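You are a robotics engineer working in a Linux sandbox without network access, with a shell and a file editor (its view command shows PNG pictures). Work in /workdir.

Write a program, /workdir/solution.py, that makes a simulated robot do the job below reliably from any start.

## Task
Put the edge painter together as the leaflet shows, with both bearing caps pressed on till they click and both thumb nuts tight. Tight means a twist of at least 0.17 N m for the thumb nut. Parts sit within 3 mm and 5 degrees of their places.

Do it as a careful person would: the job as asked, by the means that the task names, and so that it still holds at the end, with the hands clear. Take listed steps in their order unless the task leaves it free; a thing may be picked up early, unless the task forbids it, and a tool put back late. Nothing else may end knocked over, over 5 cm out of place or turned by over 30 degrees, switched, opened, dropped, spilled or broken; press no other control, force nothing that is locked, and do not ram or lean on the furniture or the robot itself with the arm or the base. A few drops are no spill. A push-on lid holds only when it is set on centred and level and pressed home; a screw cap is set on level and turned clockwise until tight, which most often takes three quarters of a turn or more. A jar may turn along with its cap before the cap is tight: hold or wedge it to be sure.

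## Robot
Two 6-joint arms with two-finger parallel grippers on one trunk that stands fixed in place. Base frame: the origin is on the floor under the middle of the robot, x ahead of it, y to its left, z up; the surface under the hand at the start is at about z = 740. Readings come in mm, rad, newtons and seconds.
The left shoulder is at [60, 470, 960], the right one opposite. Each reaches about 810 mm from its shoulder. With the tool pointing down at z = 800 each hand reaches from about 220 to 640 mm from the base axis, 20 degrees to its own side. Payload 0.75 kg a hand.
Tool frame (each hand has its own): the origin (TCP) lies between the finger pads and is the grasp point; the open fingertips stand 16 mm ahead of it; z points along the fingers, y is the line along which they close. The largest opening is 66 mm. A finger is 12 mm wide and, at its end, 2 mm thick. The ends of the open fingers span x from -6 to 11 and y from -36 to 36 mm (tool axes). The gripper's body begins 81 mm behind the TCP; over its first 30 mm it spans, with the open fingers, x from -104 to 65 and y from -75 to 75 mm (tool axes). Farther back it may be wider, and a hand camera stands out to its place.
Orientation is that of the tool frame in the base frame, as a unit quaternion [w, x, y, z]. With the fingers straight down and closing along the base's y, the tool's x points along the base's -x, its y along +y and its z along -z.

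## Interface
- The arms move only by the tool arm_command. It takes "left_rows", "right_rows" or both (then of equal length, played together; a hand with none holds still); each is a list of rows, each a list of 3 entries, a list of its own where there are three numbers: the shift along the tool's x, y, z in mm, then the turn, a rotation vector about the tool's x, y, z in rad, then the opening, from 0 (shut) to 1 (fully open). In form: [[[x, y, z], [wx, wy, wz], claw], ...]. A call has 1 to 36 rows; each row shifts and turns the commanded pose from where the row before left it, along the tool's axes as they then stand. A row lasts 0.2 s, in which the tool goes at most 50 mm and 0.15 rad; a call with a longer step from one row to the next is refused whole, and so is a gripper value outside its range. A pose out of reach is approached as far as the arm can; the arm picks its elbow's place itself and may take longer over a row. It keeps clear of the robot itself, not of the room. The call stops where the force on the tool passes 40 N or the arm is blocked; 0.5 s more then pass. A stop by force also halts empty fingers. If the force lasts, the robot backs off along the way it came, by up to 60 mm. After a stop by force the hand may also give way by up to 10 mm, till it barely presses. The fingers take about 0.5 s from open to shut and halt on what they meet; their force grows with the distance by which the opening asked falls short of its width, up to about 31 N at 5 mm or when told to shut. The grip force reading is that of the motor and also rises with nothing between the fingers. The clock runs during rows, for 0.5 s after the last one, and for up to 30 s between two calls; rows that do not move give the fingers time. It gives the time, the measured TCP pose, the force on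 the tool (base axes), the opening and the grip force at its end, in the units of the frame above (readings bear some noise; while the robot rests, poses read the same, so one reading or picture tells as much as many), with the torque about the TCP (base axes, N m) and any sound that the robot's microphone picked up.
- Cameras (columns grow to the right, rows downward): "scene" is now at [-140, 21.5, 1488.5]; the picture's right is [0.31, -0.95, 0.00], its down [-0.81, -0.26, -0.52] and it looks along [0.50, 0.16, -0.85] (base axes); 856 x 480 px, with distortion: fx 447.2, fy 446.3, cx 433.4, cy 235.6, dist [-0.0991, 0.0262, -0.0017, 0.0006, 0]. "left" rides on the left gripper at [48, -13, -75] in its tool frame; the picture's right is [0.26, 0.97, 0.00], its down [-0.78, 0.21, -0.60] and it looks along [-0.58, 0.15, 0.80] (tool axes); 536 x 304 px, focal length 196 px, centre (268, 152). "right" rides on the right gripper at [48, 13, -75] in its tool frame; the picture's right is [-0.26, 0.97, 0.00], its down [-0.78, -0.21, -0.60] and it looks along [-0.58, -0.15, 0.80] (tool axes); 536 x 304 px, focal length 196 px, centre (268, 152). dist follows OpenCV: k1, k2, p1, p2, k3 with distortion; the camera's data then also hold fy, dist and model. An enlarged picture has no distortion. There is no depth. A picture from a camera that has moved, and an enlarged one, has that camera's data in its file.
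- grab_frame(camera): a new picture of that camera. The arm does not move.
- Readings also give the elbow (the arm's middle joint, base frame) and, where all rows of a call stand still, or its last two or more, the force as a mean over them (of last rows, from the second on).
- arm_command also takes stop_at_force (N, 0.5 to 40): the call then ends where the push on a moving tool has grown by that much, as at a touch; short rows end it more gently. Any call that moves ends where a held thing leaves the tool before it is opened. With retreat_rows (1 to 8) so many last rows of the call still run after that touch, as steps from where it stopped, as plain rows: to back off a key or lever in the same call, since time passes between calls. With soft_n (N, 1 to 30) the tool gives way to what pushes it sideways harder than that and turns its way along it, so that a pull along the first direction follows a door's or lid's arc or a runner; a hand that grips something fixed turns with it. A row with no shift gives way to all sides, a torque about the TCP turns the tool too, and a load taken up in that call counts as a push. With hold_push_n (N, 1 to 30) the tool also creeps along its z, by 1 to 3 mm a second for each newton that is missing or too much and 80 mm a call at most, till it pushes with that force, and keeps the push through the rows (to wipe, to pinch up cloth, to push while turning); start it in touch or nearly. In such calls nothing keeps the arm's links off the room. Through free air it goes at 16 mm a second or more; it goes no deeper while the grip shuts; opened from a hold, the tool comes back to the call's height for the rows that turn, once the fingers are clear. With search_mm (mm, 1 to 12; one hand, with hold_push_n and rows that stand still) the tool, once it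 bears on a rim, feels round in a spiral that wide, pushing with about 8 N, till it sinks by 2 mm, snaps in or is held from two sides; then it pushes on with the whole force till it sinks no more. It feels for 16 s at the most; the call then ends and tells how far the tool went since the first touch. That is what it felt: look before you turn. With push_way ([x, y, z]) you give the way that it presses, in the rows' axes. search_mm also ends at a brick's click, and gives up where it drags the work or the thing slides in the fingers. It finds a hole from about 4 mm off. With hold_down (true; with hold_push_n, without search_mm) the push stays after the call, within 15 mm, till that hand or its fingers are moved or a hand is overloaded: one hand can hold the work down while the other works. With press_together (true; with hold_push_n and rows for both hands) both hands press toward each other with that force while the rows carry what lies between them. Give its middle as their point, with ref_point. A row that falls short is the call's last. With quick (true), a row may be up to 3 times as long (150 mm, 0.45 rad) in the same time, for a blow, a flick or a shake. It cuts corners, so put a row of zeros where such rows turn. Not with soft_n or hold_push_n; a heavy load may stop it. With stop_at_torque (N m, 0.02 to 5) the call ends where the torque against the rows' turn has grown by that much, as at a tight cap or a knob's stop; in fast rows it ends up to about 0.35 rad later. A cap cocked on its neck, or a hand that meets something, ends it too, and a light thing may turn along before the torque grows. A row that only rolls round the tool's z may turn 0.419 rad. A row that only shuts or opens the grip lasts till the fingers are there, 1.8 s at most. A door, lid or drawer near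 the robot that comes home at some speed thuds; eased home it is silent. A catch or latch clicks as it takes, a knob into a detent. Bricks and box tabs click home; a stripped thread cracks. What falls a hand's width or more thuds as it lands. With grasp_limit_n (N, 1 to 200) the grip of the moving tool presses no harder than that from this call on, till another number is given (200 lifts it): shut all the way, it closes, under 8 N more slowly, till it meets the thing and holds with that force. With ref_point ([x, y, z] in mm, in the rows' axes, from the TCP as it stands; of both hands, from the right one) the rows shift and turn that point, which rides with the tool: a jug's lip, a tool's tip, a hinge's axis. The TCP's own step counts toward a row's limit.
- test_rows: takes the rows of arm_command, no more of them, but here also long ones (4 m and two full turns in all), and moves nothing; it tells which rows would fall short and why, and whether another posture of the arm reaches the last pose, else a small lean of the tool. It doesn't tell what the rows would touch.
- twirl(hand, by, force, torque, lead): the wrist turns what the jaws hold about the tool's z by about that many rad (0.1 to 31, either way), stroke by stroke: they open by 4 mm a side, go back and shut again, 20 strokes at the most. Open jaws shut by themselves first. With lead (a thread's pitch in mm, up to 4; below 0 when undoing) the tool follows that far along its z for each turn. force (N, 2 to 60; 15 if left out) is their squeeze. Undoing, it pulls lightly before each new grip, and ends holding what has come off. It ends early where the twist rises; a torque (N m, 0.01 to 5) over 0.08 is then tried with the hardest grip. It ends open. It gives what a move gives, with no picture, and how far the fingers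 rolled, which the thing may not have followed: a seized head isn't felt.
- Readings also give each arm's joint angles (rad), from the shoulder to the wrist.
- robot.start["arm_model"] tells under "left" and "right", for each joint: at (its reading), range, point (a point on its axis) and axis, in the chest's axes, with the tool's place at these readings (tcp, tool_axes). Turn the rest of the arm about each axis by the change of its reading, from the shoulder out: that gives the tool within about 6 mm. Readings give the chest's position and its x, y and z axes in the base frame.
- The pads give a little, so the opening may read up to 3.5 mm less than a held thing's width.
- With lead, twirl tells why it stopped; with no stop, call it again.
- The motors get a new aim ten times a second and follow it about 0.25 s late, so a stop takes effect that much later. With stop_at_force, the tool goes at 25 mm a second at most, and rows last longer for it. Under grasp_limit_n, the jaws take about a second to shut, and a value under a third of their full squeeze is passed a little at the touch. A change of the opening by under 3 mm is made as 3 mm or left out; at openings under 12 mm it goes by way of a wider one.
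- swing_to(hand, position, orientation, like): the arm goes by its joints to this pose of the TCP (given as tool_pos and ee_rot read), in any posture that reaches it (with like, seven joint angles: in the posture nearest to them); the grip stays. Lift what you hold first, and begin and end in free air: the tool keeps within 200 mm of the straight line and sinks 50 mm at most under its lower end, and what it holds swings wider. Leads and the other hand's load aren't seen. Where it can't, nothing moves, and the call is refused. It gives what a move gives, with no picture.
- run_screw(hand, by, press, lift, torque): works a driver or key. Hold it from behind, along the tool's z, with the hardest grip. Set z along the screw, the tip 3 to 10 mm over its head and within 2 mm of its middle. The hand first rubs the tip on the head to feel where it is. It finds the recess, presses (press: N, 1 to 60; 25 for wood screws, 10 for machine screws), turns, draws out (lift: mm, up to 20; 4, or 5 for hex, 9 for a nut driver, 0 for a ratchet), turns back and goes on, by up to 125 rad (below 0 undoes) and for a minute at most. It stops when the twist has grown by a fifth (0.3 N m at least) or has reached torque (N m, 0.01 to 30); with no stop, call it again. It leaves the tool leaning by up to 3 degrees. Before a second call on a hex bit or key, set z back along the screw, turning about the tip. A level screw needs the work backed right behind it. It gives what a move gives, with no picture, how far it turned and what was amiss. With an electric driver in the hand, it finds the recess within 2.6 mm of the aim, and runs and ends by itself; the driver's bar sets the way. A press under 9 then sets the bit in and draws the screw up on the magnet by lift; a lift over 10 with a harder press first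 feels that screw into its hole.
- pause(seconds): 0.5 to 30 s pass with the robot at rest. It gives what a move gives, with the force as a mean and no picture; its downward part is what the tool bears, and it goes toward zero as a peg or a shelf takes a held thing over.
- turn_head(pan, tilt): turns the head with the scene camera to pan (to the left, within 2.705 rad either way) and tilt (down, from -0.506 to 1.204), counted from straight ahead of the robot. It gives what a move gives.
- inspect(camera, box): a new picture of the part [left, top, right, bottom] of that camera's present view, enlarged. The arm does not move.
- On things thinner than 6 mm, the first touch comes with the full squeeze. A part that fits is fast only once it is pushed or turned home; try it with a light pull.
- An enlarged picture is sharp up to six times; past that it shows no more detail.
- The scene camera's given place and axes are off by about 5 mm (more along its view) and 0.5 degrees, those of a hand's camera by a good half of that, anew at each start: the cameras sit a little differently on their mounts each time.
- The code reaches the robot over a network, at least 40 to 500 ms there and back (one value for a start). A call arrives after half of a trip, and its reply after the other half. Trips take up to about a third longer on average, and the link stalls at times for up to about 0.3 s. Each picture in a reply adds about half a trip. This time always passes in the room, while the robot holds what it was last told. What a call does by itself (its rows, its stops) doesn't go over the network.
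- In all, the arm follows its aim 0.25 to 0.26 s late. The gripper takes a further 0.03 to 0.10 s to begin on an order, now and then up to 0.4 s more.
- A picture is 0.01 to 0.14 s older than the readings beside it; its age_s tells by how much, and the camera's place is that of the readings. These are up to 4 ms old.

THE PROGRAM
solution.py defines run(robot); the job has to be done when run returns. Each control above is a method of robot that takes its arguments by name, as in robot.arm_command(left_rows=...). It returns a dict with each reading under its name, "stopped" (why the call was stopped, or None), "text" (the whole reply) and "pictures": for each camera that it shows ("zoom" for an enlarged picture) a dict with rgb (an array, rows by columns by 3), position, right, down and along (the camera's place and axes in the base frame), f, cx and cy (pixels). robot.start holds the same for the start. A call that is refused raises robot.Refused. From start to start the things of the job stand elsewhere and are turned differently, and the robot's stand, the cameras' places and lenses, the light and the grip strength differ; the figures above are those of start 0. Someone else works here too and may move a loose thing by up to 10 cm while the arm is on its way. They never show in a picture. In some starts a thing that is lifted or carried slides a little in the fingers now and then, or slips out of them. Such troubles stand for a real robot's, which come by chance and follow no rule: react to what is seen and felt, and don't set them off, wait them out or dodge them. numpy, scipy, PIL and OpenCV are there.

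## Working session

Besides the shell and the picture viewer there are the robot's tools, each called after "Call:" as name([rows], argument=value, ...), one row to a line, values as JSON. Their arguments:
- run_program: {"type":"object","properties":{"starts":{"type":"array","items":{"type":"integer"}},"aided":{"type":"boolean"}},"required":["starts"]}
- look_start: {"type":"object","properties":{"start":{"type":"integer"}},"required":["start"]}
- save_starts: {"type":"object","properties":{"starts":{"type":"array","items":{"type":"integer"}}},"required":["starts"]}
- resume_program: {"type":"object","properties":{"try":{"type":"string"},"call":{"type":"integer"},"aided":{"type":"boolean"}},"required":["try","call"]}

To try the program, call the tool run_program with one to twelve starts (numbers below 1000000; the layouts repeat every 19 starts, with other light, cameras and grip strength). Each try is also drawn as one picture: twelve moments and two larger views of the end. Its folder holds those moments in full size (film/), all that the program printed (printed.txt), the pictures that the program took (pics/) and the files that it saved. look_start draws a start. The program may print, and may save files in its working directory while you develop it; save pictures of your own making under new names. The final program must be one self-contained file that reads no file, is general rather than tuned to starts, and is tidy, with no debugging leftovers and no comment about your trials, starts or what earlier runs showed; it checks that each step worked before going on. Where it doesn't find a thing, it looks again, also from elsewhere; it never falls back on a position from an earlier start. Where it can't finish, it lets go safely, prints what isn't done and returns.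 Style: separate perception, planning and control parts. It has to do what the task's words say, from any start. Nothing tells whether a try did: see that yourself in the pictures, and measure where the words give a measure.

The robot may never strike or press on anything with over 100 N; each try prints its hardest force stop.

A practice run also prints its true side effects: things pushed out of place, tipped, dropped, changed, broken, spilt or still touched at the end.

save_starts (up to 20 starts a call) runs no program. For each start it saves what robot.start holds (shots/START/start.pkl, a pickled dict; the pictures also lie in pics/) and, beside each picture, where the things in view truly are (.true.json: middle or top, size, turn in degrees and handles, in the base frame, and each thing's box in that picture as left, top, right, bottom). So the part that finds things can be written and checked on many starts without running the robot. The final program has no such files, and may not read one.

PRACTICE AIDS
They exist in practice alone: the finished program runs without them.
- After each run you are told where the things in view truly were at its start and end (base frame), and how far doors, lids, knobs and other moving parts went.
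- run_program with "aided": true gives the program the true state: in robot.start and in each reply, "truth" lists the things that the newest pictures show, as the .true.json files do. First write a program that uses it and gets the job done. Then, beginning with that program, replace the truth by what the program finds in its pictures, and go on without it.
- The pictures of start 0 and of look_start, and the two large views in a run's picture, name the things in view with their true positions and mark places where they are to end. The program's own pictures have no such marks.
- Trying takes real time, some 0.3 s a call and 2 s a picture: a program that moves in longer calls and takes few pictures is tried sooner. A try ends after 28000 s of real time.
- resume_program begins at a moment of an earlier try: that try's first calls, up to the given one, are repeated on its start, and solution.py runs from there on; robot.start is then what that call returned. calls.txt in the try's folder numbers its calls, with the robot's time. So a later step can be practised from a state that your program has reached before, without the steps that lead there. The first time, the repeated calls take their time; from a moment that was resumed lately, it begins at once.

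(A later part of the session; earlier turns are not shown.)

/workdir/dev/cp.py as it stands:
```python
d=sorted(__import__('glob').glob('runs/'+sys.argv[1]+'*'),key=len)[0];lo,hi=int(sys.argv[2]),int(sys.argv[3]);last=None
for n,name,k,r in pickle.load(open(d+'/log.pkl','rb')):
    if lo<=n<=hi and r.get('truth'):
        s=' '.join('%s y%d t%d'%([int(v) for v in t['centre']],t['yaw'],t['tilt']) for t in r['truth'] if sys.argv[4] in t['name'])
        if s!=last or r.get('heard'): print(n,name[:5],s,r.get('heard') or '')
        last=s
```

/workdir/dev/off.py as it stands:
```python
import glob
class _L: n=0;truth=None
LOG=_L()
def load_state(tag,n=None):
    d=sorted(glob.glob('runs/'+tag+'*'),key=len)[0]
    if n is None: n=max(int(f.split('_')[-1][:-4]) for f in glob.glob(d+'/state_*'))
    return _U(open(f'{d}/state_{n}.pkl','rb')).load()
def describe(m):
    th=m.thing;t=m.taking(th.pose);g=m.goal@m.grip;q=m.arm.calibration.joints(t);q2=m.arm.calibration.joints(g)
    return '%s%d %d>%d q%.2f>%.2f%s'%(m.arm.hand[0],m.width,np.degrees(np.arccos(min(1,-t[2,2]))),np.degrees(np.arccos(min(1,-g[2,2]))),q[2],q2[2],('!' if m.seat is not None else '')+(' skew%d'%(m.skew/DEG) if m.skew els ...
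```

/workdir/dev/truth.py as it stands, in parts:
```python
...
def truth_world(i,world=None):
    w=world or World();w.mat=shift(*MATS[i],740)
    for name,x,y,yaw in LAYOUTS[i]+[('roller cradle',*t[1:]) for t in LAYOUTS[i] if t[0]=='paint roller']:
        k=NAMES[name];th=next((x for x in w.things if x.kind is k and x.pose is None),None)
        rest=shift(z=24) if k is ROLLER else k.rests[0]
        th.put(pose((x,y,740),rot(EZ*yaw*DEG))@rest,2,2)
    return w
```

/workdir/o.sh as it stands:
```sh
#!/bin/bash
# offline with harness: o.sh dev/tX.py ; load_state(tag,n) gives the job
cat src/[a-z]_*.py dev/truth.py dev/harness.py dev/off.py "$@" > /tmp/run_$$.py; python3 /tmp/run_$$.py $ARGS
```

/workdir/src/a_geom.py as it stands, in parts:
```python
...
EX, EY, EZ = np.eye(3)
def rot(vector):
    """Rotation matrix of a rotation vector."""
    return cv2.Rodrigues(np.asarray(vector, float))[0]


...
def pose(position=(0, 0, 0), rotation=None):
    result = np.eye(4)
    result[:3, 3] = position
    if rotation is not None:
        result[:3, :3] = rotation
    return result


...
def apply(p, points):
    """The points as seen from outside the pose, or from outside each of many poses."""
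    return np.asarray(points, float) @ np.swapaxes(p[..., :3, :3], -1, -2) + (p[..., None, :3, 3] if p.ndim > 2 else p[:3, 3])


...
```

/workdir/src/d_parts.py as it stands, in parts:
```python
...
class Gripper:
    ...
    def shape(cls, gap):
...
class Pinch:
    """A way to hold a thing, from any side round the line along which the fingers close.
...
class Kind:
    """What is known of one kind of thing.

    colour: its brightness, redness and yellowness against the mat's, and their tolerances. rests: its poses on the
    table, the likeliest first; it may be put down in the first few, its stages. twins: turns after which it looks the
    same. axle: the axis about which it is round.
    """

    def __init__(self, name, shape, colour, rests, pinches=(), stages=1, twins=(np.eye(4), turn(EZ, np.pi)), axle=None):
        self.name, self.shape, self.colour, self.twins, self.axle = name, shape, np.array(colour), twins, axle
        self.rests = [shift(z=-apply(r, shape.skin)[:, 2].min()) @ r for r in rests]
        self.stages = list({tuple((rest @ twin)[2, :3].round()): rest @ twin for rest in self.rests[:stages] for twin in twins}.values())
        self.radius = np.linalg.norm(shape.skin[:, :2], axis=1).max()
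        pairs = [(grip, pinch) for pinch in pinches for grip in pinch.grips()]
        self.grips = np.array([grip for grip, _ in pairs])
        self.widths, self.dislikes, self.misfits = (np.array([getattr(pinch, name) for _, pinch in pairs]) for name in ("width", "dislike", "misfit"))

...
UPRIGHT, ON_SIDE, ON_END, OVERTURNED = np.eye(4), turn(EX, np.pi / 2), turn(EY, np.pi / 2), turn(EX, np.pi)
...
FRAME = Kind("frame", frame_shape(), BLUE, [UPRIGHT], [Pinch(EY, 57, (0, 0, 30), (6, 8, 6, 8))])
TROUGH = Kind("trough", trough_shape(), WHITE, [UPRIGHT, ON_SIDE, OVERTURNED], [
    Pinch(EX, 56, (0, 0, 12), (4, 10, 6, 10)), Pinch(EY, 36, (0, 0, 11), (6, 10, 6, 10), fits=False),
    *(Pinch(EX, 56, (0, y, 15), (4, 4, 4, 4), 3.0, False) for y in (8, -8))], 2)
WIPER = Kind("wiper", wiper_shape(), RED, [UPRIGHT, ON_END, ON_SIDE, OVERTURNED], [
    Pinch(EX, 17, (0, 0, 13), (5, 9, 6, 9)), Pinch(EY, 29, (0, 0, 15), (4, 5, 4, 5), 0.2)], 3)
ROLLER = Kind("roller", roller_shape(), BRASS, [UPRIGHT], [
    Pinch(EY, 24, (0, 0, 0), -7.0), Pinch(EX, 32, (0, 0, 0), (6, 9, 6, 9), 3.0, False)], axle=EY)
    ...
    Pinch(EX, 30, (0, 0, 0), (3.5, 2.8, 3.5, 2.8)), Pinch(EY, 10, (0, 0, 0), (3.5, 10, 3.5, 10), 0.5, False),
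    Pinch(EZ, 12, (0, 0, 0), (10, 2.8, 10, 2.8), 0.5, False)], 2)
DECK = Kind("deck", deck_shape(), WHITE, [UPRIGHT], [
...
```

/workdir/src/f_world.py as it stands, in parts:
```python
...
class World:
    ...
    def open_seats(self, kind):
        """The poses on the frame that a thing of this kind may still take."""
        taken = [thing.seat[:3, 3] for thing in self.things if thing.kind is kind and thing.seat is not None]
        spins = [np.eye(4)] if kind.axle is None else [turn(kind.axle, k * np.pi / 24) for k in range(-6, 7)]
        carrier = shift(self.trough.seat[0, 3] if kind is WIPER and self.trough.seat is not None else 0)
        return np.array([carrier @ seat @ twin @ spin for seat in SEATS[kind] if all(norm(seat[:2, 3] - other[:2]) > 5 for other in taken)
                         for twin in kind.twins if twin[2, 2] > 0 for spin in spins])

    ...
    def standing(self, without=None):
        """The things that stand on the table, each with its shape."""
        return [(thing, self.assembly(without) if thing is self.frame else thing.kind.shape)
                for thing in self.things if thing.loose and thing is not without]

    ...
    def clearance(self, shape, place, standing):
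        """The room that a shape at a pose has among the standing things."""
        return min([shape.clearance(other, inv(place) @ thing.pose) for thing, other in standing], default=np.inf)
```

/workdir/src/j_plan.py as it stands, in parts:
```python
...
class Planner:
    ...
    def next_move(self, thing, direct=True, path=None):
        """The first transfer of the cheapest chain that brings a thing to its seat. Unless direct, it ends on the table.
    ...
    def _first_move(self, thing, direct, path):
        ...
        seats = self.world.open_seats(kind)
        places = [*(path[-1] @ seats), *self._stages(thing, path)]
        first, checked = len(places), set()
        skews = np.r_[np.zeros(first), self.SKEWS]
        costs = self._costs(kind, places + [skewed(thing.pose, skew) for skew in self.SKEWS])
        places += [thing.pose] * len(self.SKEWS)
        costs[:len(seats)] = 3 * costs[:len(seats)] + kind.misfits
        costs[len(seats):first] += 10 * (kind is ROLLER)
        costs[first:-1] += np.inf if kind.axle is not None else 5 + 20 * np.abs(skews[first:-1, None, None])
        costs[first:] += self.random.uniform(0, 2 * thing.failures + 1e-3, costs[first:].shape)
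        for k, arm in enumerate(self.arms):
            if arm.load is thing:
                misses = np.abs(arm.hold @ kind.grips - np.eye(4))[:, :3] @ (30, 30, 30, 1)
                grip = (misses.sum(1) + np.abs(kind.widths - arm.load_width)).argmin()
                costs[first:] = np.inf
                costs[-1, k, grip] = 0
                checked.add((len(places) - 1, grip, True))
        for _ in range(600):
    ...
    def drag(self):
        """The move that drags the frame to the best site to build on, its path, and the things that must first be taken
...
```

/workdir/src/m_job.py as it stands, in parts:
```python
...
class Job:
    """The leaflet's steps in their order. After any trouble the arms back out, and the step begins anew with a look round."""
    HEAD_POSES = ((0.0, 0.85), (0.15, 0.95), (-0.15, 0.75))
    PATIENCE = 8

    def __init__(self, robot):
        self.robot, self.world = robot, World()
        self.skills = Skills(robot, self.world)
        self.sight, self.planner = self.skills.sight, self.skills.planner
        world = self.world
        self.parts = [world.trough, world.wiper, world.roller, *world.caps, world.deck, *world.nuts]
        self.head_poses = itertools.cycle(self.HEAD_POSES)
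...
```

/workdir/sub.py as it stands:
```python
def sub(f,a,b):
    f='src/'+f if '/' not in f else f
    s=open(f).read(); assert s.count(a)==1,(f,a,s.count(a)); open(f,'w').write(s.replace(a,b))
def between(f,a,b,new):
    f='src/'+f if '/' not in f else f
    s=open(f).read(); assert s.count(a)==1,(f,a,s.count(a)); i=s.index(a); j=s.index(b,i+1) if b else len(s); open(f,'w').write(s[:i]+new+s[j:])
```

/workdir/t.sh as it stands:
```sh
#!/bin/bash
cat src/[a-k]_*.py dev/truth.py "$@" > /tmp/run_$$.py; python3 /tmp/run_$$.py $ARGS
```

```bash
cd /workdir; cat src/k_arm*
```

```text
# ======================================================================== control: one arm

class Arm:
    """One arm. Poses that it is given or tells are true ones, as far as its calibration knows.

    Each joint trails its command by a play that depends on the way it last moved. The arm learns these lags, and
    commands a joint that is to stay put to the middle of its play.
    """
    STIFFNESS = np.array([250.0, 165.0, 320.0, 150.0, 150.0, 50.0])
    SCATTER = np.array([0.8, 0.0, 3.0, 2.5, 2.8, 3.0]) * 1e-3
    SHOULDER, LIGHT_PUSH = np.eye(6)[1], 0.012

    def __init__(self, robot, world, hand):
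        self.robot, self.world, self.hand = robot, world, hand
        self.linkage = Linkage(hand)
        self.calibration = Calibration(self.linkage)
        self.q, self.aim, self.claw, self.gap, self.twist = None, None, 1.0, Gripper.WIDEST, 0.0
        self.load, self.hold, self.load_width = None, None, 0.0
        self.calibrated = False
        self.lags, self.home = np.zeros((2, 6)), pose(self.linkage.shoulder + (270, 0, 90), rot(EY * np.pi))
        self._note(robot.start)
        self.given_mount = inv(self.linkage.tool(self.q)) @ Picture(robot.start["pictures"][hand]).camera
        self.mount, self.mount_covariance = self.given_mount, spread(3.5, 0.3)

    def _note(self, reply):
        w, *xyz = reply[self.hand + "_ee_rot"]
        tool = pose(reply[self.hand + "_tool_pos"], Rotation.from_quat([*xyz, w]).as_matrix())
        self._note_joints(self.linkage.fused(np.delete(reply[self.hand + "_joint angles"], 2), tool))
        self.gap = float(reply[self.hand + "_finger_gap"])
        self.twist = -float(self.linkage.tool(self.q)[:3, 2] @ reply[self.hand + "_wrist_torque"])
        self.world.sounds += str(reply.get("heard") or "")

    def _note_joints(self, q):
        self.calibration.fade(0.0 if self.q is None else norm(q - self.q))
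        self.q = q

    def note_camera(self, camera):
        self._note_joints(self.linkage.fused(self.q, camera @ inv(self.given_mount)))

    def tool(self):
        return self.calibration.tool(self.q)

    def joints(self, tool):
        q = self.calibration.joints(tool)
        if not self.linkage.allows(q, -0.04):
            raise Trouble("the arm can't reach a pose")
        return q

    def _command(self, q, way):
        """The command that brings each joint to q if it moves forward (way 1), backward (-1) or not at all (0)."""
        load = self.linkage.loads(q)[1]
        lags = self.lags + 1e-3 * np.array([[-3.3, 1.3 * load - 4, -3.3, -2.8, -6, -5], [2.9, 4 * load + 13, 15, 4, 4, 3]])
        return q - (lags[0] * (1 + way) + lags[1] * (1 - way)) / 2

    def _learn(self, wanted, way):
        miss = (self.q - wanted).clip(-0.008, 0.008) * (0.3, 0.3, 0.3, 0.2, 0.2, 0.2)
        self.lags = (self.lags + miss * np.array([way > 0.9, way < -0.9])).clip(-0.015, 0.015)

    def jump(self, q):
        """Goes by the joints. This also makes the command known again after the robot has changed it."""
        command = self._command(q, np.zeros(6))
        aim = self.linkage.tool(command)
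        x, y, z, w = Rotation.from_matrix(aim[:3, :3]).as_quat().tolist()
        try:
            reply = self.robot.swing_to(hand=self.hand, position=aim[:3, 3].tolist(), orientation=[w, x, y, z],
                                        like=np.insert(command, 2, 0).tolist())
        except self.robot.Refused:
            self.aim = self.linkage.tool(self.q) if self.aim is None else self.aim
            return
        self._note(reply)
        self.aim = self.linkage.tool(self.q) if reply["stopped"] else aim

    def _play(self, aims, rest, **options):
        """Commands the poses in turn, a row each, and some rows that stand still. Tells why the robot stopped, if it did."""
        steps = [inv(before) @ after for before, after in zip([self.aim] + aims, aims)]
        rows = [[step[:3, 3].tolist(), rotvec(step).tolist(), self.claw] for step in steps + [np.eye(4)] * rest]
        for first in range(0, len(rows), 36):
            try:
                reply = self.robot.arm_command(**{self.hand + "_rows": rows[first:first + 36]}, **options)
                self._note(reply)
            except self.robot.Refused as refusal:
                reply = {"stopped": str(refusal)}
            if reply["stopped"]:
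                self.aim = self.linkage.tool(self.q)
                self.jump(self.q)
                return reply["stopped"]
        self.aim = aims[-1] if aims else self.aim

    def _send(self, commands, pace, rest=1):
        """Leads the command through joint angles, by at most pace mm a row."""
        aims = [self.aim]
        for command in commands:
            start, step = aims[-1], offset(self.linkage.tool(command), aims[-1])
            count = int(max(norm(step[:3]) / pace, norm(step[3:]) / 0.14)) + 1
            aims += [nudged(start, step * (k + 1) / count) for k in range(count)]
        reason = self._play(aims[1:], rest)
        if self.load is not None and self.gap < self.load_width - 5:
            name, self.load.held, self.load = self.load.kind.name, False, None
            raise Trouble("the %s slipped out of the fingers" % name)
        if reason:
            raise Trouble(reason)

    def _follow(self, path, pace, free=True):
        """Goes through joint readings."""
        steps = np.diff([self.q, *path], axis=0)
        ways = np.tanh(steps * len(path) / 0.003)
        commands = [self._command(q, way) for q, way in zip(path, ways)]
        if norm(offset(self.linkage.tool(self._command(self.q, ways[0])), self.aim)[:3]) > pace:
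            self._send([self._command(self.q, 0.8 * ways[0])], 40, 0)
        self._send(commands, pace)
        if free:
            self._learn(path[-1], ways[-1])

    def _line(self, tool):
        start = self.tool()
        step = offset(tool, start)
        count = int(max(norm(step[:3]) / 15, norm(step[3:]) / 0.1)) + 1
        return [self.joints(nudged(start, step * (k + 1) / count)) for k in range(count)]

    def slide(self, tool, pace=18.0, free=True):
        """Goes straight to a pose."""
        self._follow(self._line(tool), pace, free)

    def drag(self, tool):
        """Goes straight to a pose with a thing that rubs on the table."""
        self._send([self._command(q, np.zeros(6)) for q in self._line(tool)], 5.0, 2)

    def _skin(self):
        points = Gripper.shape(Gripper.WIDEST).skin
        return points if self.load is None else np.vstack([points, apply(self.hold, self.load.kind.shape.skin)])

    def _raised(self, q):
        """The posture lifted till hand and load are above all things, and drawn in as far as that needs."""
        tool, skin = self.calibration.tool(q), self._skin()
        lift = max(World.ABOVE_ALL - apply(tool, skin)[:, 2].min(), 0)
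        inward = unit((self.linkage.shoulder - tool[:3, 3]) * (1, 1, 0))
        for pull in range(0, 120, 5):
            place = pose(lift * EZ + pull * inward) @ tool
            raised = self.calibration.joints(place)
            if self.linkage.allows(raised, -0.04) and (self.world.mat is None or self.world.room(apply(place, skin)).min() > 8):
                return raised
        return q

    def travel(self, tool):
        """Goes over all things to a pose."""
        goal = self.joints(tool)
        first, last = self._raised(self.q), self._raised(goal)
        count = int(np.abs(last - first).max() / 0.12) + 1
        path = [self._raised(first + (last - first) * k / count) for k in range(count + 1)]
        path = [q for q in path if min(norm(q - self.q), norm(q - goal)) > 0.01]
        self._follow(path + [goal], 48.0 if self.load is None else 35.0)

    @property
    def parked(self):
        return self.aim is not None and norm(self.tool()[:3, 3] - self.home[:3, 3]) < 40

    def park(self):
        """Goes to rest at its own side, out of the scene camera's view."""
        if not self.parked:
            if self.aim is not None:
                self.travel(self.home)
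            self.jump(self.joints(self.home))

    def _lowered(self, q, height):
        """The posture in which the shoulder alone has brought the tool to a height."""
        q = q.copy()
        for _ in range(2):
            q[1] += (height - self.calibration.tool(q)[2, 3]) / self.linkage.jacobian(q)[2, 1]
        return q

    def poise(self, tool, above, pace=12.0):
        """Goes to where the shoulder alone still has to lower the tool by some mm to reach the pose."""
        self.slide(self.calibration.tool(self._lowered(self.joints(tool), tool[2, 3] + above)), pace)

    def line_up(self, tool, above, size, tolerance):
        """Hovers some mm above a pose, and trims the other joints till lowering the shoulder alone would meet it.

        size is that of the thing in hand.
        """
        weights, level = np.diag([1, 1, 1, 15 + 0.3 * size, 15 + 0.3 * size, size]), tool[2, 3]
        for attempt in range(12):
            landing = self._lowered(self.q, level)
            error = weights @ offset(tool @ shift(z=12), self.calibration.tool(landing) @ shift(z=12))
            if norm(error) < tolerance * (1 + 0.1 * attempt) and self.tool()[2, 3] < level + above + 6:
                break
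            jacobian = weights @ self.linkage.jacobian(landing)
            reach = np.linalg.norm(jacobian - np.outer(jacobian[:, 1], jacobian[2] / jacobian[2, 1]), axis=0)
            options = []
            for used in list(itertools.product((0, 1), (1,), (0, 1), (0, 1), (0, 1), (0, 1)))[1:]:
                step = np.linalg.lstsq(jacobian * used, error, rcond=None)[0]
                options.append((norm(jacobian @ step - error) ** 2 + 0.4 * norm(self.SCATTER * reach * used) ** 2, step * used))
            wanted = self.q + 0.85 * min(options, key=lambda option: option[0])[1] * (1 - self.SHOULDER)
            if not -3 < self.calibration.tool(wanted)[2, 3] - level - above < 5:
                wanted = self._lowered(wanted, level + above)
            way = np.sign(wanted - self.q)
            self._send([self._command(wanted, way + 0.25 * (-1) ** attempt * self.SHOULDER * (way == 0))], 40, int(way[1] != 0))
            self._learn(wanted, way)
        note("lined up", attempt, norm(error), self.tool()[2, 3] - level)

    def lower(self, height, push=0.0):
        """Lowers the tool with the shoulder alone, and commands that joint farther by the angle push.

        Tells how far above the height the tool has come to rest.
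        """
        start = self.q
        self._send([self._command(start, 0.8 * self.SHOULDER)], 40, 0)
        self._send([self._command(self._lowered(start, height) + push * self.SHOULDER, self.SHOULDER)], 5.0)
        return self.tool()[2, 3] - height

    def settle(self, tool, tolerance):
        """Comes down to a pose from just above it, and again if that ends too far off."""
        for attempt in range(3):
            if attempt:
                self.poise(tool, 5.0)
            self.line_up(tool, 5.0, 10, tolerance)
            self.lower(tool[2, 3])
            note("settled", offset(self.tool(), tool))
            if np.abs(offset(self.tool(), tool)[:3]).max() < 1.3 + tolerance:
                break

    def rub(self, tool, radius):
        """Leads the tool round a small level circle about a pose with the wrist alone; the other joints keep up their push."""
        angles = np.linspace(0, 2 * np.pi, 9) + radius
        circle = radius * np.column_stack([np.cos(angles), np.sin(angles), 0 * angles])
        by_wrist = np.vstack([np.zeros((3, 3)), np.linalg.inv(self.linkage.jacobian(self.q)[[0, 1, 5], 3:])])
        centre = self.linkage.joints(self.aim) + by_wrist @ (0.8 * offset(tool, self.tool())[[0, 1, 5]].clip(-3, 3))
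        self._send([*(centre + circle @ by_wrist.T), centre], 40)

    def press(self, force, pace=5.0):
        """Bears down from a touch with about this force."""
        torques = self.linkage.jacobian(self.q)[2] * -1e-3 * force
        self._send([self._command(self.q, np.zeros(6)) + torques / self.STIFFNESS], pace, 3)

    def relax(self):
        self._send([self._command(self.q, np.zeros(6))], 20, 0)

    def roll(self, angle, aside=0.0, pace=0.148, rest=0, **options):
        """Turns the hand about a line along the fingers, aside of the TCP toward its x. Tells whether it was stopped."""
        count = int(abs(angle) / pace) + 1
        aims = [self.aim @ shift(aside) @ turn(EZ, angle * (k + 1) / count) @ shift(-aside) for k in range(count)]
        return self._play(aims, rest, **options) is not None

    def open_to(self, gap):
        self.claw = float(np.clip(gap / Gripper.WIDEST, 0, 1))
        self._send([], 1, 2)

    def shut_on(self, width):
        """Shuts the fingers, and tells whether they hold something of that width."""
        self.open_to(0)
        return -4.5 < self.gap - width < 2

    def take(self, thing, width, hold):
        self.load, self.load_width, self.hold, thing.held = thing, width, hold, True

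    def release(self, gap):
        if self.load is not None:
            self.load.held, self.load = False, None
        self.open_to(gap)
```

```bash
cd /workdir; cat dev/truth.py | head -60; cat src/h_sight*
```

```text
import pickle,json,time,os,sys
np.set_printoptions(suppress=True,precision=2,linewidth=200)
NAMES={'edge painter frame':FRAME,'paint trough':TROUGH,'paint wiper':WIPER,'paint roller':ROLLER,'roller cradle':CRADLE,'guide deck':DECK,'bearing cap':CAP,'thumb nut':NUT}
MATS=[(395, 70), (395, 120), (495, 20), (395, 70), (395, -80), (395, 20), (395, 20), (395, 20), (395, 70), (495, 20), (445, 20), (445, 70), (395, 70), (445, 70), (445, 20), (495, 20), (395, 120), (495, 120), (445, 20)]
LAYOUTS=[[('edge painter frame', 414.0, 89.0, -171.0), ('paint trough', 440.0, 307.0, 124.0), ('paint roller', 354.0, 273.0, -74.0), ('paint wiper', 287.0, 116.0, 105.0), ('guide deck', 456.0, -90.0, -3.0), ('bearing cap', 444.0, -233.0, 29.0), ('bearing cap', 235.0, 118.0, -75.0), ('thumb nut', 507.0, -6.0, -14.0), ('thumb nut', 347.0, -186.0, -154.0)], [('edge painter frame', 400.0, 95.0, 173.0), ('paint trough', 498.0, 245.0, 34.0), ('paint roller', 402.0, 231.0, -66.0), ('paint wiper', 227.0, 136.0, -139.0), ('guide deck', 427.0, -96.0, 54.0), ('bearing cap', 495.0, 179.0, -14.0), ('bearing cap', 413.0, 336.0, -74.0), ('thumb nut', 296.0, 241.0, -138.0), ('thumb nut', 246.0, -114.0, 77.0)], [('edge painter frame', 452.0, 70.0, -166.0), ('paint trough', 615.0, 10.0, 76.0), ('paint roller', 481.0, 184.0, -108.0), ('paint wiper', 388.0, -25.0, 41.0), ('guide deck', 538.0, -220.0, 74.0), ('bearing cap', 648.0, 116.0, -170.0), ('bearing cap', 495.0, -51.0, 68.0), ('thumb nut', 428.0, -109.0, -104.0), ('thumb nut', 445.0, -182.0, -18.0)], [('edge painter frame', 418.0, 94.0, -165.0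), ('paint trough', 498.0, 235.0, 116.0), ('paint roller', 284.0, 235.0, -89.0), ('paint wiper', 269.0, -97.0, -131.0), ('guide deck', 432.0, -176.0, 70.0), ('bearing cap', 287.0, 91.0, 80.0), ('bearing cap', 342.0, -210.0, 84.0), ('thumb nut', 456.0, -53.0, -125.0), ('thumb nut', 323.0, -73.0, -2.0)], [('edge painter frame', 360.0, -153.0, 175.0), ('paint trough', 458.0, -35.0, -133.0), ('paint roller', 294.0, 78.0, -66.0), ('paint wiper', 335.0, -252.0, -17.0), ('guide deck', 514.0, -294.0, 85.0), ('bearing cap', 224.0, -65.0, -116.0), ('bearing cap', 411.0, 59.0, 17.0), ('thumb nut', 526.0, -165.0, 116.0), ('thumb nut', 485.0, 61.0, 37.0)], [('edge painter frame', 420.0, 11.0, -170.0), ('paint trough', 315.0, 189.0, -17.0), ('paint roller', 445.0, 188.0, -104.0), ('paint wiper', 540.0, 154.0, 135.0), ('guide deck', 394.0, -147.0, -152.0), ('bearing cap', 247.0, 142.0, -113.0), ('bearing cap', 548.0, -71.0, -169.0), ('thumb nut', 374.0, 95.0, -84.0), ('thumb nut', 259.0, 58.0, 8.0)], [('edge painter frame', 433.0, 16.0, 91.0), ('paint trough', 544.0, 237.0, -132.0), ('paint roller', 407.0, 181.0, -98.0), ('paint wiper', 514.0, 166.0, 123.0), ('guide deck', 360.0, -209.0, 105.0), ('bearing cap', 261.0, -119.0, -143.0), ('bearing cap', 546.0, -6.0, -11.0), ('thumb nut', 478.0, -128.0, 90.0), ('thumb nut', 226.0, -43.0, 121.0)], [('edge painter frame', 379.0, 19.0, 56.0), ('paint trough', 407.0, 226.0, 134.0), ('paint roller', 295.0, 156.0, -85.0), ('paint wiper', 489.0, 166.0, -18.0), ('guide deck', 440.0, -233.0, 102.0), ('bearing cap', 527.0, -47.0, 76.0), ('bearing cap', 490.0, -95.0, -155.0), ('thumb nut', 355.0, -293.0, 134.0), ('thumb nut', 289.0, -124.0, -167.0)], [('edge painter frame', 405.0, 63.0, -91.0), ('paint trough', 509.0, -13.0, -63.0), ('paint roller',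 288.0, 198.0, -83.0), ('paint wiper', 294.0, 82.0, -66.0), ('guide deck', 454.0, -170.0, -60.0), ('bearing cap', 390.0, 252.0, -116.0), ('bearing cap', 499.0, 230.0, -40.0), ('thumb nut', 232.0, 31.0, 163.0), ('thumb nut', 236.0, -206.0, 51.0)], [('edge painter frame', 530.0, 20.0, -90.0), ('paint trough', 611.0, 77.0, -88.0), ('paint roller', 560.0, 167.0, -61.0), ('paint wiper', 630.0, -89.0, 17.0), ('guide deck', 490.0, -169.0, 96.0), ('bearing cap', 343.0, -108.0, 18.0), ('bearing cap', 335.0, -200.0, 106.0), ('thumb nut', 354.0, -1.0, 53.0), ('thumb nut', 427.0, 73.0, -30.0)], [('edge painter frame', 515.0, 9.0, 16.0), ('paint trough', 443.0, 175.0, -28.0), ('paint roller', 289.0, 130.0, -98.0), ('paint wiper', 312.0, -109.0, 130.0), ('guide deck', 477.0, -131.0, -15.0), ('bearing cap', 331.0, 55.0, -32.0), ('bearing cap', 282.0, -189.0, -32.0), ('thumb nut', 504.0, -243.0, 131.0), ('thumb nut', 373.0, -34.0, -72.0)], [('edge painter frame', 549.0, 158.0, -81.0), ('paint trough', 573.0, 302.0, 65.0), ('paint roller', 432.0, 162.0, -96.0), ('paint wiper', 559.0, 25.0, 176.0), ('guide deck', 401.0, -48.0, 4.0), ('bearing cap', 415.0, 84.0, -115.0), ('bearing cap', 334.0, 251.0, -141.0), ('thumb nut', 493.0, -177.0, -160.0), ('thumb nut', 333.0, -130.0, 44.0)], [('edge painter frame', 399.0, 100.0, -96.0), ('paint trough', 512.0, 227.0, 41.0), ('paint roller', 282.0, 171.0, -95.0), ('paint wiper', 535.0, 336.0, 10.0), ('guide deck', 450.0, -184.0, 158.0), ('bearing cap', 485.0, 7.0, 76.0), ('bearing cap', 379.0, -13.0, 14.0), ('thumb nut', 295.0, -127.0, 117.0), ('thumb nut', 523.0, 74.0, -128.0)], [('edge painter frame', 518.0, 57.0, -174.0), ('paint trough', 354.0, -5.0, -143.0), ('paint roller', 458.0, 185.0, -111.0), ('paint wiper', 459.0, 323.0, -102.0), ('guide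 deck', 550.0, -88.0, -15.0), ('bearing cap', 525.0, -213.0, -82.0), ('bearing cap', 360.0, 149.0, -124.0), ('thumb nut', 420.0, -64.0, -161.0), ('thumb nut', 382.0, -148.0, 126.0)], [('edge painter frame', 480.0, 20.0, -90.0), ('paint trough', 557.0, 152.0, -86.0), ('paint roller', 446.0, 175.0, -87.0), ('paint wiper', 555.0, 52.0, 161.0), ('guide deck', 481.0, -225.0, -100.0), ('bearing cap', 332.0, 37.0, -55.0), ('bearing cap', 347.0, -150.0, -35.0), ('thumb nut', 376.0, 35.0, 68.0), ('thumb nut', 369.0, -62.0, -178.0)], [('edge painter frame', 469.0, 10.0, 102.0), ('paint trough', 613.0, 170.0, -100.0), ('paint roller', 404.0, 163.0, -102.0), ('paint wiper', 328.0, 80.0, 110.0), ('guide deck', 479.0, -154.0, 6.0), ('bearing cap', 610.0, 34.0, 68.0), ('bearing cap', 481.0, 230.0, -42.0), ('thumb nut', 366.0, -127.0, -1.0), ('thumb nut', 490.0, -251.0, 25.0)], [('edge painter frame', 423.0, 136.0, -87.0), ('paint trough', 316.0, 179.0, -20.0), ('paint roller', 282.0, 273.0, -65.0), ('paint wiper', 474.0, 360.0, 124.0), ('guide deck', 519.0, -78.0, -85.0), ('bearing cap', 343.0, -10.0, 152.0), ('bearing cap', 400.0, -172.0, -21.0), ('thumb nut', 526.0, 88.0, -46.0), ('thumb nut', 372.0, -81.0, -78.0)], [('edge painter frame', 503.0, 55.0, -79.0), ('paint trough', 515.0, 365.0, 2.0), ('paint roller', 559.0, 236.0, -123.0), ('paint wiper', 449.0, 178.0, 149.0), ('guide deck', 573.0, -121.0, 3.0), ('bearing cap', 333.0, 245.0, 66.0), ('bearing cap', 344.0, -97.0, -39.0), ('thumb nut', 400.0, 160.0, 32.0), ('thumb nut', 464.0, -98.0, 44.0)], [('edge painter frame', 480.0, 20.0, -90.0), ('paint trough', 565.0, 61.0, 104.0), ('paint roller', 371.0, 94.0, -111.0), ('paint wiper', 278.0, -224.0, -5.0), ('guide deck', 522.0, -214.0, 80.0), ('bearing cap', 332.0, 24.0, -175.0), ('bearing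 cap', 454.0, 195.0, -85.0), ('thumb nut', 521.0, 191.0, -135.0), ('thumb nut', 332.0, -133.0, 69.0)]]
def layout_of(things):
    f=[t for t in things if t['name']=='edge painter frame'][0]
    return int(np.argmin([np.hypot(L[0][1]-f['centre'][0],L[0][2]-f['centre'][1])+abs((L[0][3]-f['yaw']+180)%360-180) for L in LAYOUTS]))
def truth_world(i,world=None):
    w=world or World();w.mat=shift(*MATS[i],740)
    for name,x,y,yaw in LAYOUTS[i]+[('roller cradle',*t[1:]) for t in LAYOUTS[i] if t[0]=='paint roller']:
        k=NAMES[name];th=next((x for x in w.things if x.kind is k and x.pose is None),None)
        rest=shift(z=24) if k is ROLLER else k.rests[0]
        th.put(pose((x,y,740),rot(EZ*yaw*DEG))@rest,2,2)
    return w


def zoom_box(picture, points, most):
    """A box of the picture's own proportions round points that are given in the camera's axes."""
    pixels = picture.project(points).clip(0, picture.size)
    low, high = pixels.min(0), pixels.max(0)
    size = picture.size * np.clip(((high - low) / picture.size).max(), 1 / most, 0.6)
    corner = ((low + high - size) / 2).clip(0, picture.size - size)
    return [int(v) for v in (*corner, *(corner + size))]


class Sight:
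    """Takes pictures and keeps the world up to date. Each look through a hand's camera also corrects that arm's calibration."""
    FOUND, GOOD, SURE, CLEAR = 0.45, 0.6, 0.64, 0.75

    def __init__(self, robot, world):
        self.robot, self.world = robot, world
        self.scene_camera = None
        self.pictures, self.camera, self.bodies = None, None, None

    def _whole(self, camera):
        return Picture(self.robot.grab_frame(camera=camera)["pictures"][camera])

    def _enlarged(self, camera, whole, points):
        zoom = Picture(self.robot.inspect(camera=camera, box=zoom_box(whole, points, 4))["pictures"]["zoom"])
        zoom.drift = inv(whole.camera) @ zoom.camera
        return zoom

    def _find_mat(self, whole, plate):
        """Finds the mat, and with it the scene camera's true pose."""
        camera = Body(None, whole.camera, spread((5, 5, 7), 0.5, whole.camera))
        loose = spread((12, 12, 0.1), (0.05, 0.05, 1.5))
        outline = Body(MAT_OUTLINE, find_mat(whole), loose)
        fit([whole], camera, [outline, plate], (4.0, 2.5, 1.5))
        zoom = self._enlarged("scene", whole, apply(inv(camera.pose) @ outline.pose, corners((-200, -370, 0), (200, 330, 30))))
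        fits = [(Body(None, camera.pose, spread((5, 5, 7), 0.5, whole.camera)), Body(MAT, outline.pose @ shift(x), loose)) for x in range(-16, 25, 8)]
        for camera, mat in fits:
            camera.prior = whole.camera
            fit([whole, zoom], camera, [mat, plate], (3.0, 1.8, 1.1))
        camera, mat = max(fits, key=lambda pair: pair[1].support)
        note("mat", mat.pose[:2, 3], mat.support)
        if mat.support < 0.55:
            raise Trouble("the mat is not to be seen")
        self.world.mat, self.scene_camera = mat.pose, camera.pose
        return zoom

    def survey(self):
        """Looks over the workplace with the scene camera: checks the things that are known, and seeks the lost ones."""
        world, whole, plate = self.world, self._whole("scene"), Body(PLATE, np.eye(4), shown=False)
        if world.mat is None:
            zoom = self._find_mat(whole, plate)
        else:
            zoom = self._enlarged("scene", whole, apply(inv(self.scene_camera) @ world.mat, corners((-200, -370, 0), (200, 330, 30))))
        standing = world.standing()
        camera = Body(None, self.scene_camera, spread(1, 0.1))
        bodies = [Body(shape, thing.pose, thing.covariance + spread((1, 1, 0), (0, 0, 1))) for thing, shape in standing]
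        fit([zoom], camera, [Body(MAT, world.mat), plate] + bodies, (3.0, 1.8, 1.1))
        for (thing, _), body in zip(standing, bodies):
            if body.count >= 25 and body.support < 0.5:
                note("survey misses", thing.kind.name, body.support, body.count)
                thing.lose()
        self._seek(zoom, Body(None, camera.pose), [plate], True)

    def _seek(self, picture, camera, hiders, wary):
        """Seeks the lost things in a picture; if wary, not where a closer look has found nothing."""
        world = self.world
        lost = world.lost()
        if not lost:
            return
        finder = Finder(picture, camera, world.mat, hiders + [Body(shape, thing.pose) for thing, shape in world.standing()])
        for thing in lost:
            if thing is world.cradle and world.roller in lost:
                place = finder.take(FULL_CRADLE)
                if place is not None:
                    thing.put(place, 2, 3)
                    world.roller.put(place @ IN_CRADLE, 2, 3)
            if thing is world.frame:
                self._seek_frame(finder)
            elif thing.pose is None:
                place = finder.take(thing.kind, thing.empty_places if wary else (), world.frame.pose if thing.failures else None)
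                if place is not None:
                    thing.put(thing.likeliest(place), 2, 4)
            thing.examined = thing.pose is not None and thing.kind is not CAP and thing.pose[2, 2] > 0.9
            note("found", thing.kind.name, thing.pose is not None and thing.pose[:3, 3], thing.pose is not None and thing.pose[2, :3])

    def _seek_frame(self, finder):
        """Seeks the frame with all that is seated on it."""
        frame = self.world.frame
        colours = [thing.kind.colour for thing in self.world.things if thing is frame or thing.seat is not None]
        headings = FRAME.twins[:1] if len(colours) > 1 else FRAME.twins
        place = finder.take(Kind(FRAME.name, self.world.assembly(), colours, FRAME.rests, twins=headings))
        if place is not None:
            frame.put(frame.likeliest(place), 2, 4)

    def seek_nearby(self):
        """Seeks the lost things in the last look."""
        for picture in self.pictures[::-1]:
            self._seek(picture, Body(self.camera.shape, self.camera.pose), [], False)

    def _shoot(self, arm, focus):
        """A whole picture and an enlarged one of the focus, points in the tool's axes."""
        whole = self._whole(arm.hand)
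        arm.note_camera(whole.camera)
        return [whole, self._enlarged(arm.hand, whole, apply(inv(arm.mount), focus))]

    def find_mount(self, arm):
        """Refines the camera's place on the hand from the edges of the fingers."""
        pictures = self._shoot(arm, corners((-5, -arm.gap / 2 - 6, -5), (12, arm.gap / 2 + 6, 20)))
        camera, fingers = Body(None, arm.mount, arm.mount_covariance), Body(Shape(1.5), np.eye(4))
        fingers.shape.samples = Gripper.shape(arm.gap).samples
        wide_fit(pictures, camera, [fingers], camera, 1000)
        note("mount", arm.hand, fingers.support, offset(camera.pose, arm.given_mount))
        if fingers.support > self.FOUND:
            arm.mount, arm.mount_covariance = camera.pose, camera.covariance

    @staticmethod
    def _hand(arm, loaded):
        hand = Shape(1).join(Gripper.shape(arm.gap), inv(arm.mount), False)
        return hand.join(arm.load.kind.shape, inv(arm.mount) @ arm.hold, False) if loaded else hand

    def look(self, arm, focus, unsure=None):
        """Looks at the focus, points in the room, and tells each standing thing whether it was seen.

        A seated thing that is unsure has no say in where the frame stands.
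        """
        world, pictures = self.world, self._shoot(arm, apply(inv(arm.tool()), focus))
        standing, hand = world.standing(unsure), self._hand(arm, arm.load is not None)
        for doubt in (0, 1, 4):
            arm.calibration.doubt(doubt)
            camera = Body(hand, *arm.calibration.camera(arm.q, arm.mount))
            self.bodies = {thing: Body(shape, thing.pose, thing.covariance) for thing, shape in standing}
            if unsure:
                self.bodies[unsure] = Body(unsure.kind.shape, world.frame.pose @ unsure.seat, shown=False)
            bodies = [Body(MAT, world.mat), *self.bodies.values()]
            if doubt or np.trace(camera.covariance[:3, :3]) > 3.0 ** 2:
                wide_fit(pictures, camera, bodies, camera)
            else:
                fit(pictures[:1], camera, bodies, (4.0, 2.5, 1.6))
                fit(pictures, camera, bodies, (3.0, 1.8, 1.1))
            quality = max(camera.support, bodies[0].support * (bodies[0].count > 120))
            if quality > self.GOOD:
                break
        self.pictures, self.camera = pictures, camera
        if quality < self.FOUND or camera.count < 60:
            raise Trouble("the %s camera's view makes no sense" % arm.hand)
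        arm.calibration.learn(arm.q, arm.mount, camera)
        for thing, body in self.bodies.items():
            self._adopt(thing, body)

    def _adopt(self, thing, body):
        thing.seen = body.count >= 20 and body.support > self.FOUND
        if thing.seen:
            thing.pose, thing.covariance = body.pose, body.covariance + spread((0.2, 0.2, 0.03), (0.03, 0.03, 0.15))

    def _others(self, thing):
        return [Body(body.shape, body.pose, shown=False) for other, body in self.bodies.items() if other is not thing]

    def _measure(self, thing, body, camera, wider, widest):
        """Fits a body to the last look, first finely and then with wider spreads. A wider fit has to be clearly better."""
        pictures, others = self.pictures[::-1], self._others(thing)
        near, far = Body(body.shape, body.pose, wider), Body(body.shape, body.pose, widest)
        fit(pictures, camera, [body] + others, (1.5, 1.1))
        fit(pictures, camera, [near] + others, (3.0, 1.8, 1.1))
        best = near if near.support > body.support + 0.05 else body
        if best.support < self.SURE:
            wide_fit(pictures, camera, [far] + others, far, 4000)
        note("   measured", body.support, near.support, far.support)
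        return far if far.support > max(best.support + 0.08, self.SURE) else best

    def look_at(self, arm, thing):
        """Looks at a standing thing, also if it has shifted a little. If it is not there, it is lost."""
        self.look(arm, thing.kind.box(thing.pose, 8))
        self.confirm(thing)

    def confirm(self, thing):
        """Makes sure that the last look showed a standing thing, and seeks it nearby if its edges were not clear."""
        body = self.bodies[thing]
        if body.support < self.CLEAR:
            other = self._measure(thing, Body(body.shape, body.prior, np.linalg.inv(body.information)), Body(self.camera.shape, self.camera.pose),
                                  spread((2, 2, 0.1), (0.1, 0.1, 4)), spread((7, 7, 0.1), (0.1, 0.1, 10)))
            if other.support > body.support + 0.04:
                note("sought", thing.kind.name, offset(other.pose, body.pose), body.support, other.support, other.count)
                body = self.bodies[thing] = other
                self._adopt(thing, body)
        if body.support < 0.5 or not thing.seen:
            thing.empty_places.append(thing.pose[:3, 3])
            thing.lose()
            raise Trouble("the %s is not where it was" % thing.kind.name)

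    def watch_load(self, arm, lifted=True):
        """Looks at the thing in the hand and at what is round it, and measures how it is held."""
        thing = arm.load
        self.look(arm, thing.kind.box(arm.tool() @ arm.hold, 12))
        tool = self.camera.pose @ inv(arm.mount)
        spreads = ([spread(0.15, 0.4), spread((1.0, 0.4, 1.0), (1.0, 2.0, 1.0), tool), spread((4, 1, 4), (3, 8, 3), tool)] if lifted else
                   [spread((1, 1, 0.12), 0.7), spread((1.5, 1.5, 0.2), 1.0), spread((3, 3, 1.5), 2.5)])
        body = Body(thing.kind.shape, tool @ arm.hold, spreads[0])
        body = self._measure(thing, body, Body(self._hand(arm, False), self.camera.pose), *spreads[1:])
        note("hold", thing.kind.name, offset(inv(tool) @ body.pose, arm.hold), body.support, body.count)
        if body.support < self.FOUND:
            raise Trouble("it is not to be seen how the %s is held" % thing.kind.name)
        arm.hold = inv(tool) @ body.pose

    def seat_error(self, arm, thing):
        """Looks at a thing that should be on its seat. Gives its measured pose on the frame, or None if it isn't seen."""
        frame = self.world.frame
        self.look(arm, thing.kind.box(frame.pose @ thing.seat, 10), thing)
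        self.confirm(frame)
        body = Body(thing.kind.shape, frame.pose @ thing.seat, spread(0.8, 1.5))
        body = self._measure(thing, body, Body(self.camera.shape, self.camera.pose), spread(1.5, 2.5), spread(5, 10))
        note("seated", thing.kind.name, offset(inv(frame.pose) @ body.pose, thing.seat), body.support, body.count)
        return inv(frame.pose) @ body.pose if body.support > 0.55 and body.count >= 20 else None

    def rest_of(self, arm, thing):
        """Looks closely at a thing to tell on which side it lies."""
        self.look(arm, thing.kind.box(thing.pose, 14))
        finder = Finder(self.pictures[1], Body(self.camera.shape, self.camera.pose), self.world.mat, self._others(thing))
        foot = np.r_[thing.pose[:2, 3], apply(thing.pose, thing.kind.shape.skin)[:, 2].min()]
        body, score = max(finder.fits(thing.kind, foot), key=lambda pair: pair[1], default=(None, 0))
        note("rest", thing.kind.name, score, body and body.pose[2, :3])
        if score > 0.55:
            body.pose = thing.likeliest(body.pose)
            self._adopt(thing, body)
            self.bodies[thing] = body
        self.confirm(thing)

    def hole_shade(self, place):
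        """How bright the holes of a cap at this pose are against their face in the last look; None if that is not in view."""
        zoom = self.pictures[1]
        view = inv(self.camera.pose @ zoom.drift) @ place
        if -unit(inv(view)[:3, 3])[2] < 0.35:
            return None
        patch = grid((-1.2, -1.2), (1.2, 1.2), 0.4).reshape(-1, 3)
        light = [zoom.sample(zoom.rgb, zoom.project(apply(view, patch + (x, 0, -6)))[None]).mean() + 3 for x in (-9, 9, -3, 3)]
        note("holes", np.array(light), -unit(inv(view)[:3, 3])[2], max(light[:2]) / min(light[2:]))
        return max(light[:2]) / min(light[2:])
```

```bash
cd /workdir; cat > dev/t73.py <<'EOF'
import time
job=load_state('037_start60',323);rng=np.random.default_rng(int(sys.argv[1]));bad={};tot={};p=job.planner
only=sys.argv[2:] 
def built(i):
    w=truth_world(i);p.world=w
    for a in p.arms: a.world=w
    m,path,way=p.drag()
    if m is not None:
        w.frame.pose=m.goal
        for t in way: t.pose=p.next_move(t,False,path).goal
    return w
t0=time.time()
for i in range(19):
    w=built(i)
    for th in [w.trough,w.wiper,w.roller,*w.caps,w.deck,*w.nuts]:
        p0=th.pose
        if not only or any(o in th.kind.name for o in only):
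          for r,rest in enumerate(th.kind.rests):
            for rep in range(2 if not only else 4):
                for _ in range(50):
                    xy=rng.uniform((max(215,w.mat[0,3]-215),w.mat[1,3]-290),(min(w.mat[0,3]+150,640),w.mat[1,3]+260))
                    q=pose((*xy,740),rot(EZ*rng.uniform(0,7)))@rest@th.kind.twins[rng.integers(2)]
                    if th.kind is ROLLER: q=pose((*xy,740),rot(EZ*rng.uniform(0,7)))@rest
                    if w.clearance(th.kind.shape,q,w.standing(th))>3 and apply(q,th.kind.shape.skin)[:,0].min()>200: break
                else: continue
                th.pose=q;k=(th.kind.name,r);tot[k]=tot.get(k,0)+1
                try: p.next_move(th)
                except Trouble: bad.setdefault(k,[]).append((i,*q[:2,3].round().astype(int).tolist(),int(min(99,w.clearance(th.kind.shape,q,w.standing(th))))))
        th.pose=p0;th.seat=w.open_seats(th.kind)[0];th.done=True
for k in tot: print(k,tot[k],len(bad.get(k,[])),bad.get(k))
print(time.time()-t0)
EOF
ARGS=0 ./o.sh dev/t73.py
```

```text
Traceback (most recent call last):
  File "/tmp/run_9000.py", line 2375, in <module>
    w=built(i)
  File "/tmp/run_9000.py", line 2371, in built
    for t in way: t.pose=p.next_move(t,False,path).goal
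                         ~~~~~~~~~~~^^^^^^^^^^^^^^
  File "/tmp/run_9000.py", line 1425, in next_move
    raise Trouble("there is no way to move the " + thing.kind.name)
Trouble: there is no way to move the thumb nut
```

```bash
cd /workdir; python3 - <<'EOF'
s=open('dev/t73.py').read()
s=s.replace("        for t in way: t.pose=p.next_move(t,False,path).goal\n","")
s=s.replace("        w.frame.pose=m.goal\n","        for t in way: t.pose=p.next_move(t,False,path).goal\n        w.frame.pose=m.goal\n")
open('dev/t73.py','w').write(s)
EOF
ARGS=0 ./o.sh dev/t73.py
```

```text
('trough', 0) 38 0 None
('trough', 1) 38 2 [(8, 242, 103, 5), (15, 578, 89, 17)]
('trough', 2) 38 8 [(6, 374, 125, 5), (7, 371, 134, 13), (9, 391, -161, 25), (12, 238, -80, 22), (13, 536, 10, 19), (14, 279, 264, 55), (17, 403, 309, 43), (18, 284, 180, 55)]
('wiper', 0) 38 0 None
('wiper', 1) 38 1 [(10, 577, 108, 22)]
('wiper', 2) 38 6 [(3, 338, -104, 3), (5, 316, -64, 6), (8, 322, -38, 11), (9, 594, -60, 66), (13, 592, -171, 22), (17, 629, -3, 46)]
('wiper', 3) 38 6 [(0, 253, 181, 26), (2, 614, -10, 77), (2, 445, 145, 4), (12, 341, 169, 6), (12, 260, 129, 4), (17, 439, 151, 12)]
('roller', 0) 38 0 None
('bearing cap', 0) 76 0 None
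('bearing cap', 1) 76 0 None
('bearing cap', 2) 76 29 [(0, 310, 102, 5), (1, 269, 299, 27), (1, 272, 153, 28), (2, 447, -148, 7), (2, 561, -9, 59), (3, 290, -202, 38), (4, 387, -57, 34), (4, 487, -132, 21), (5, 217, 69, 15), (7, 266, -175, 26), (7, 472, 134, 71), (8, 499, 176, 76), (9, 619, -54, 85), (9, 390, 278, 40), (9, 536, 233, 29), (10, 494, 267, 53), (10, 389, 237, 74), (10, 336, -38, 12), (11, 522, 160, 17), (12, 314, -146, 8), (12, 279, 218, 4), (13, 255, -152, 78), (13, 384, -54, 12), (15, 326, -115, 13), (15, 622, -263, 68), (15, 613, 243, 99), (17, 628, 284, 37), (18, 547, 171, 6), (18, 241, -78, 40)]
('deck', 0) 38 3 [(4, 365, 152, 25), (17, 568, -118, 14), (18, 594, -72, 44)]
('thumb nut', 0) 76 0 None
('thumb nut', 1) 76 12 [(2, 624, 124, 88), (3, 224, -33, 99), (4, 247, -292, 93), (5, 261, -225, 99), (5, 216, 14, 12), (5, 422, 33, 3), (8, 218, -27, 59), (9, 595, -99, 99), (11, 409, 282, 9), (13, 244, 34, 14), (15, 624, 172, 99), (18, 545, 73, 92)]
('thumb nut', 2) 76 3 [(9, 631, -20, 99), (9, 628, -27, 99), (14, 250, -35, 12)]
329.49874472618103
```

```bash
cd /workdir; ARGS="037_start60 0 70 trough" ./t.sh dev/cp.py; ARGS="037_start62 0 85 trough" ./t.sh dev/cp.py; python3 - <<'EOF'
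from sub import *
sub('d_parts.py','''    colour: its brightness, redness and yellowness against the mat's, and their tolerances. rests: its poses on the
    table, the likeliest first; it may be put down in the first few, its stages. twins: turns after which it looks the
    same. axle: the axis about which it is round.
''','''    colour: its brightness, redness and yellowness against the mat's, and their tolerances. rests: its poses on the
    table, the likeliest first. twins: turns after which it looks the same. axle: the axis about which it is round.
''')
sub('d_parts.py','rests, pinches=(), stages=1, twins','rests, pinches=(), twins')
sub('d_parts.py','for rest in self.rests[:stages] for twin','for rest in self.rests for twin')
sub('d_parts.py','for y in (8, -8))], 2)','for y in (8, -8))])')
sub('d_parts.py','(4, 5, 4, 5), 0.2)], 3)','(4, 5, 4, 5), 0.2)])')
sub('d_parts.py','(10, 2.8, 10, 2.8), 0.5, False)], 2)','(10, 2.8, 10, 2.8), 0.5, False)])')
sub('d_parts.py','''[UPRIGHT, ON_SIDE, OVERTURNED], [
    Pinch(rot(EZ * k * np.pi / 4) @ EY, 22, (0, 0, 0), (4, 7, 4, 7)) for k in range(4)], 3, (UPRIGHT, OVERTURNED), EZ)''','''[UPRIGHT, ON_SIDE, OVERTURNED], [
    *(Pinch(rot(EZ * k * np.pi / 4) @ EY, 22, (0, 0, 0), (4, 7, 4, 7)) for k in range(4)), Pinch(EZ, 14, (0, 0, 0), 6.0, 1.0, False)],
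    (UPRIGHT, OVERTURNED), EZ)''')
sub('j_plan.py','np.inf if kind.axle is not None else 5','np.inf if kind is ROLLER else 5')
EOF
ARGS="0 trough wiper" ./o.sh dev/t73.py > /tmp/a.txt & ARGS="0 cap nut" ./o.sh dev/t73.py; wait; cat /tmp/a.txt
```

```text
1 swing [498, 235, 751] y116 t0 
62 arm_c [554, 257, 751] y114 t0 
63 grab_ [573, 264, 751] y114 t0 
1 swing [315, 189, 751] y-17 t0 
78 arm_c [328, 238, 751] y-17 t0 
79 grab_ [336, 267, 751] y-17 t0 
Still running in the background as job /tmp/bash_jobs.1000/ae77c4f318c0 (pid 9040).
```

```bash
cat /tmp/bash_jobs.1000/ae77c4f318c0/stdout | tail -22; cat /tmp/bash_jobs.1000/ae77c4f318c0/stderr
```

```text
1 swing [498, 235, 751] y116 t0 
62 arm_c [554, 257, 751] y114 t0 
63 grab_ [573, 264, 751] y114 t0 
1 swing [315, 189, 751] y-17 t0 
78 arm_c [328, 238, 751] y-17 t0 
79 grab_ [336, 267, 751] y-17 t0 
('bearing cap', 0) 152 0 None
('bearing cap', 1) 152 2 [(2, 635, -35, 99), (17, 571, -82, 10)]
('bearing cap', 2) 152 0 None
('thumb nut', 0) 152 2 [(7, 226, 20, 23), (17, 639, 16, 99)]
('thumb nut', 1) 152 1 [(14, 231, 61, 25)]
('thumb nut', 2) 152 0 None
687.0913481712341
('trough', 0) 76 0 None
('trough', 1) 76 2 [(2, 576, -55, 35), (6, 239, 106, 8)]
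('trough', 2) 76 0 None
('wiper', 0) 76 0 None
('wiper', 1) 76 3 [(0, 393, 24, 3), (7, 390, 88, 9), (18, 536, 164, 4)]
('wiper', 2) 76 2 [(5, 241, -212, 59), (18, 581, 114, 75)]
('wiper', 3) 76 1 [(2, 635, -35, 99)]
362.830082654953
```

```bash
cd /workdir; python3 - <<'EOF'
from sub import *
sub('m_job.py','PATIENCE = 8','PATIENCE = 20')
sub('j_plan.py','self.random.uniform(0, 2 * thing.failures + 1e-3, costs[first:].shape)','self.random.uniform(0, 2 * min(thing.failures, 3) + 1e-3, costs[first:].shape)')
EOF
./rs.sh 037_start58 903 dev/x34.py; cat dev/x34.py; cat rs.sh
```

```text
def main(robot):
    job=Job(robot)
    for a in job.skills.arms: a.jump(a.q)
    try: job.assemble()
    except Trouble as t: print('Giving up',t)
    job.leave();print([t.kind.name for t in job.unfinished()])
#!/bin/bash
# rs.sh RUN CALL [extra files]: build a solution that resumes from a saved state
d=runs/$1; n=$2; shift; shift
echo "STATE=($n,'$(base64 -w0 $d/state_$n.pkl)')" > /tmp/state.py; ./mk.sh /tmp/state.py "$@"
```

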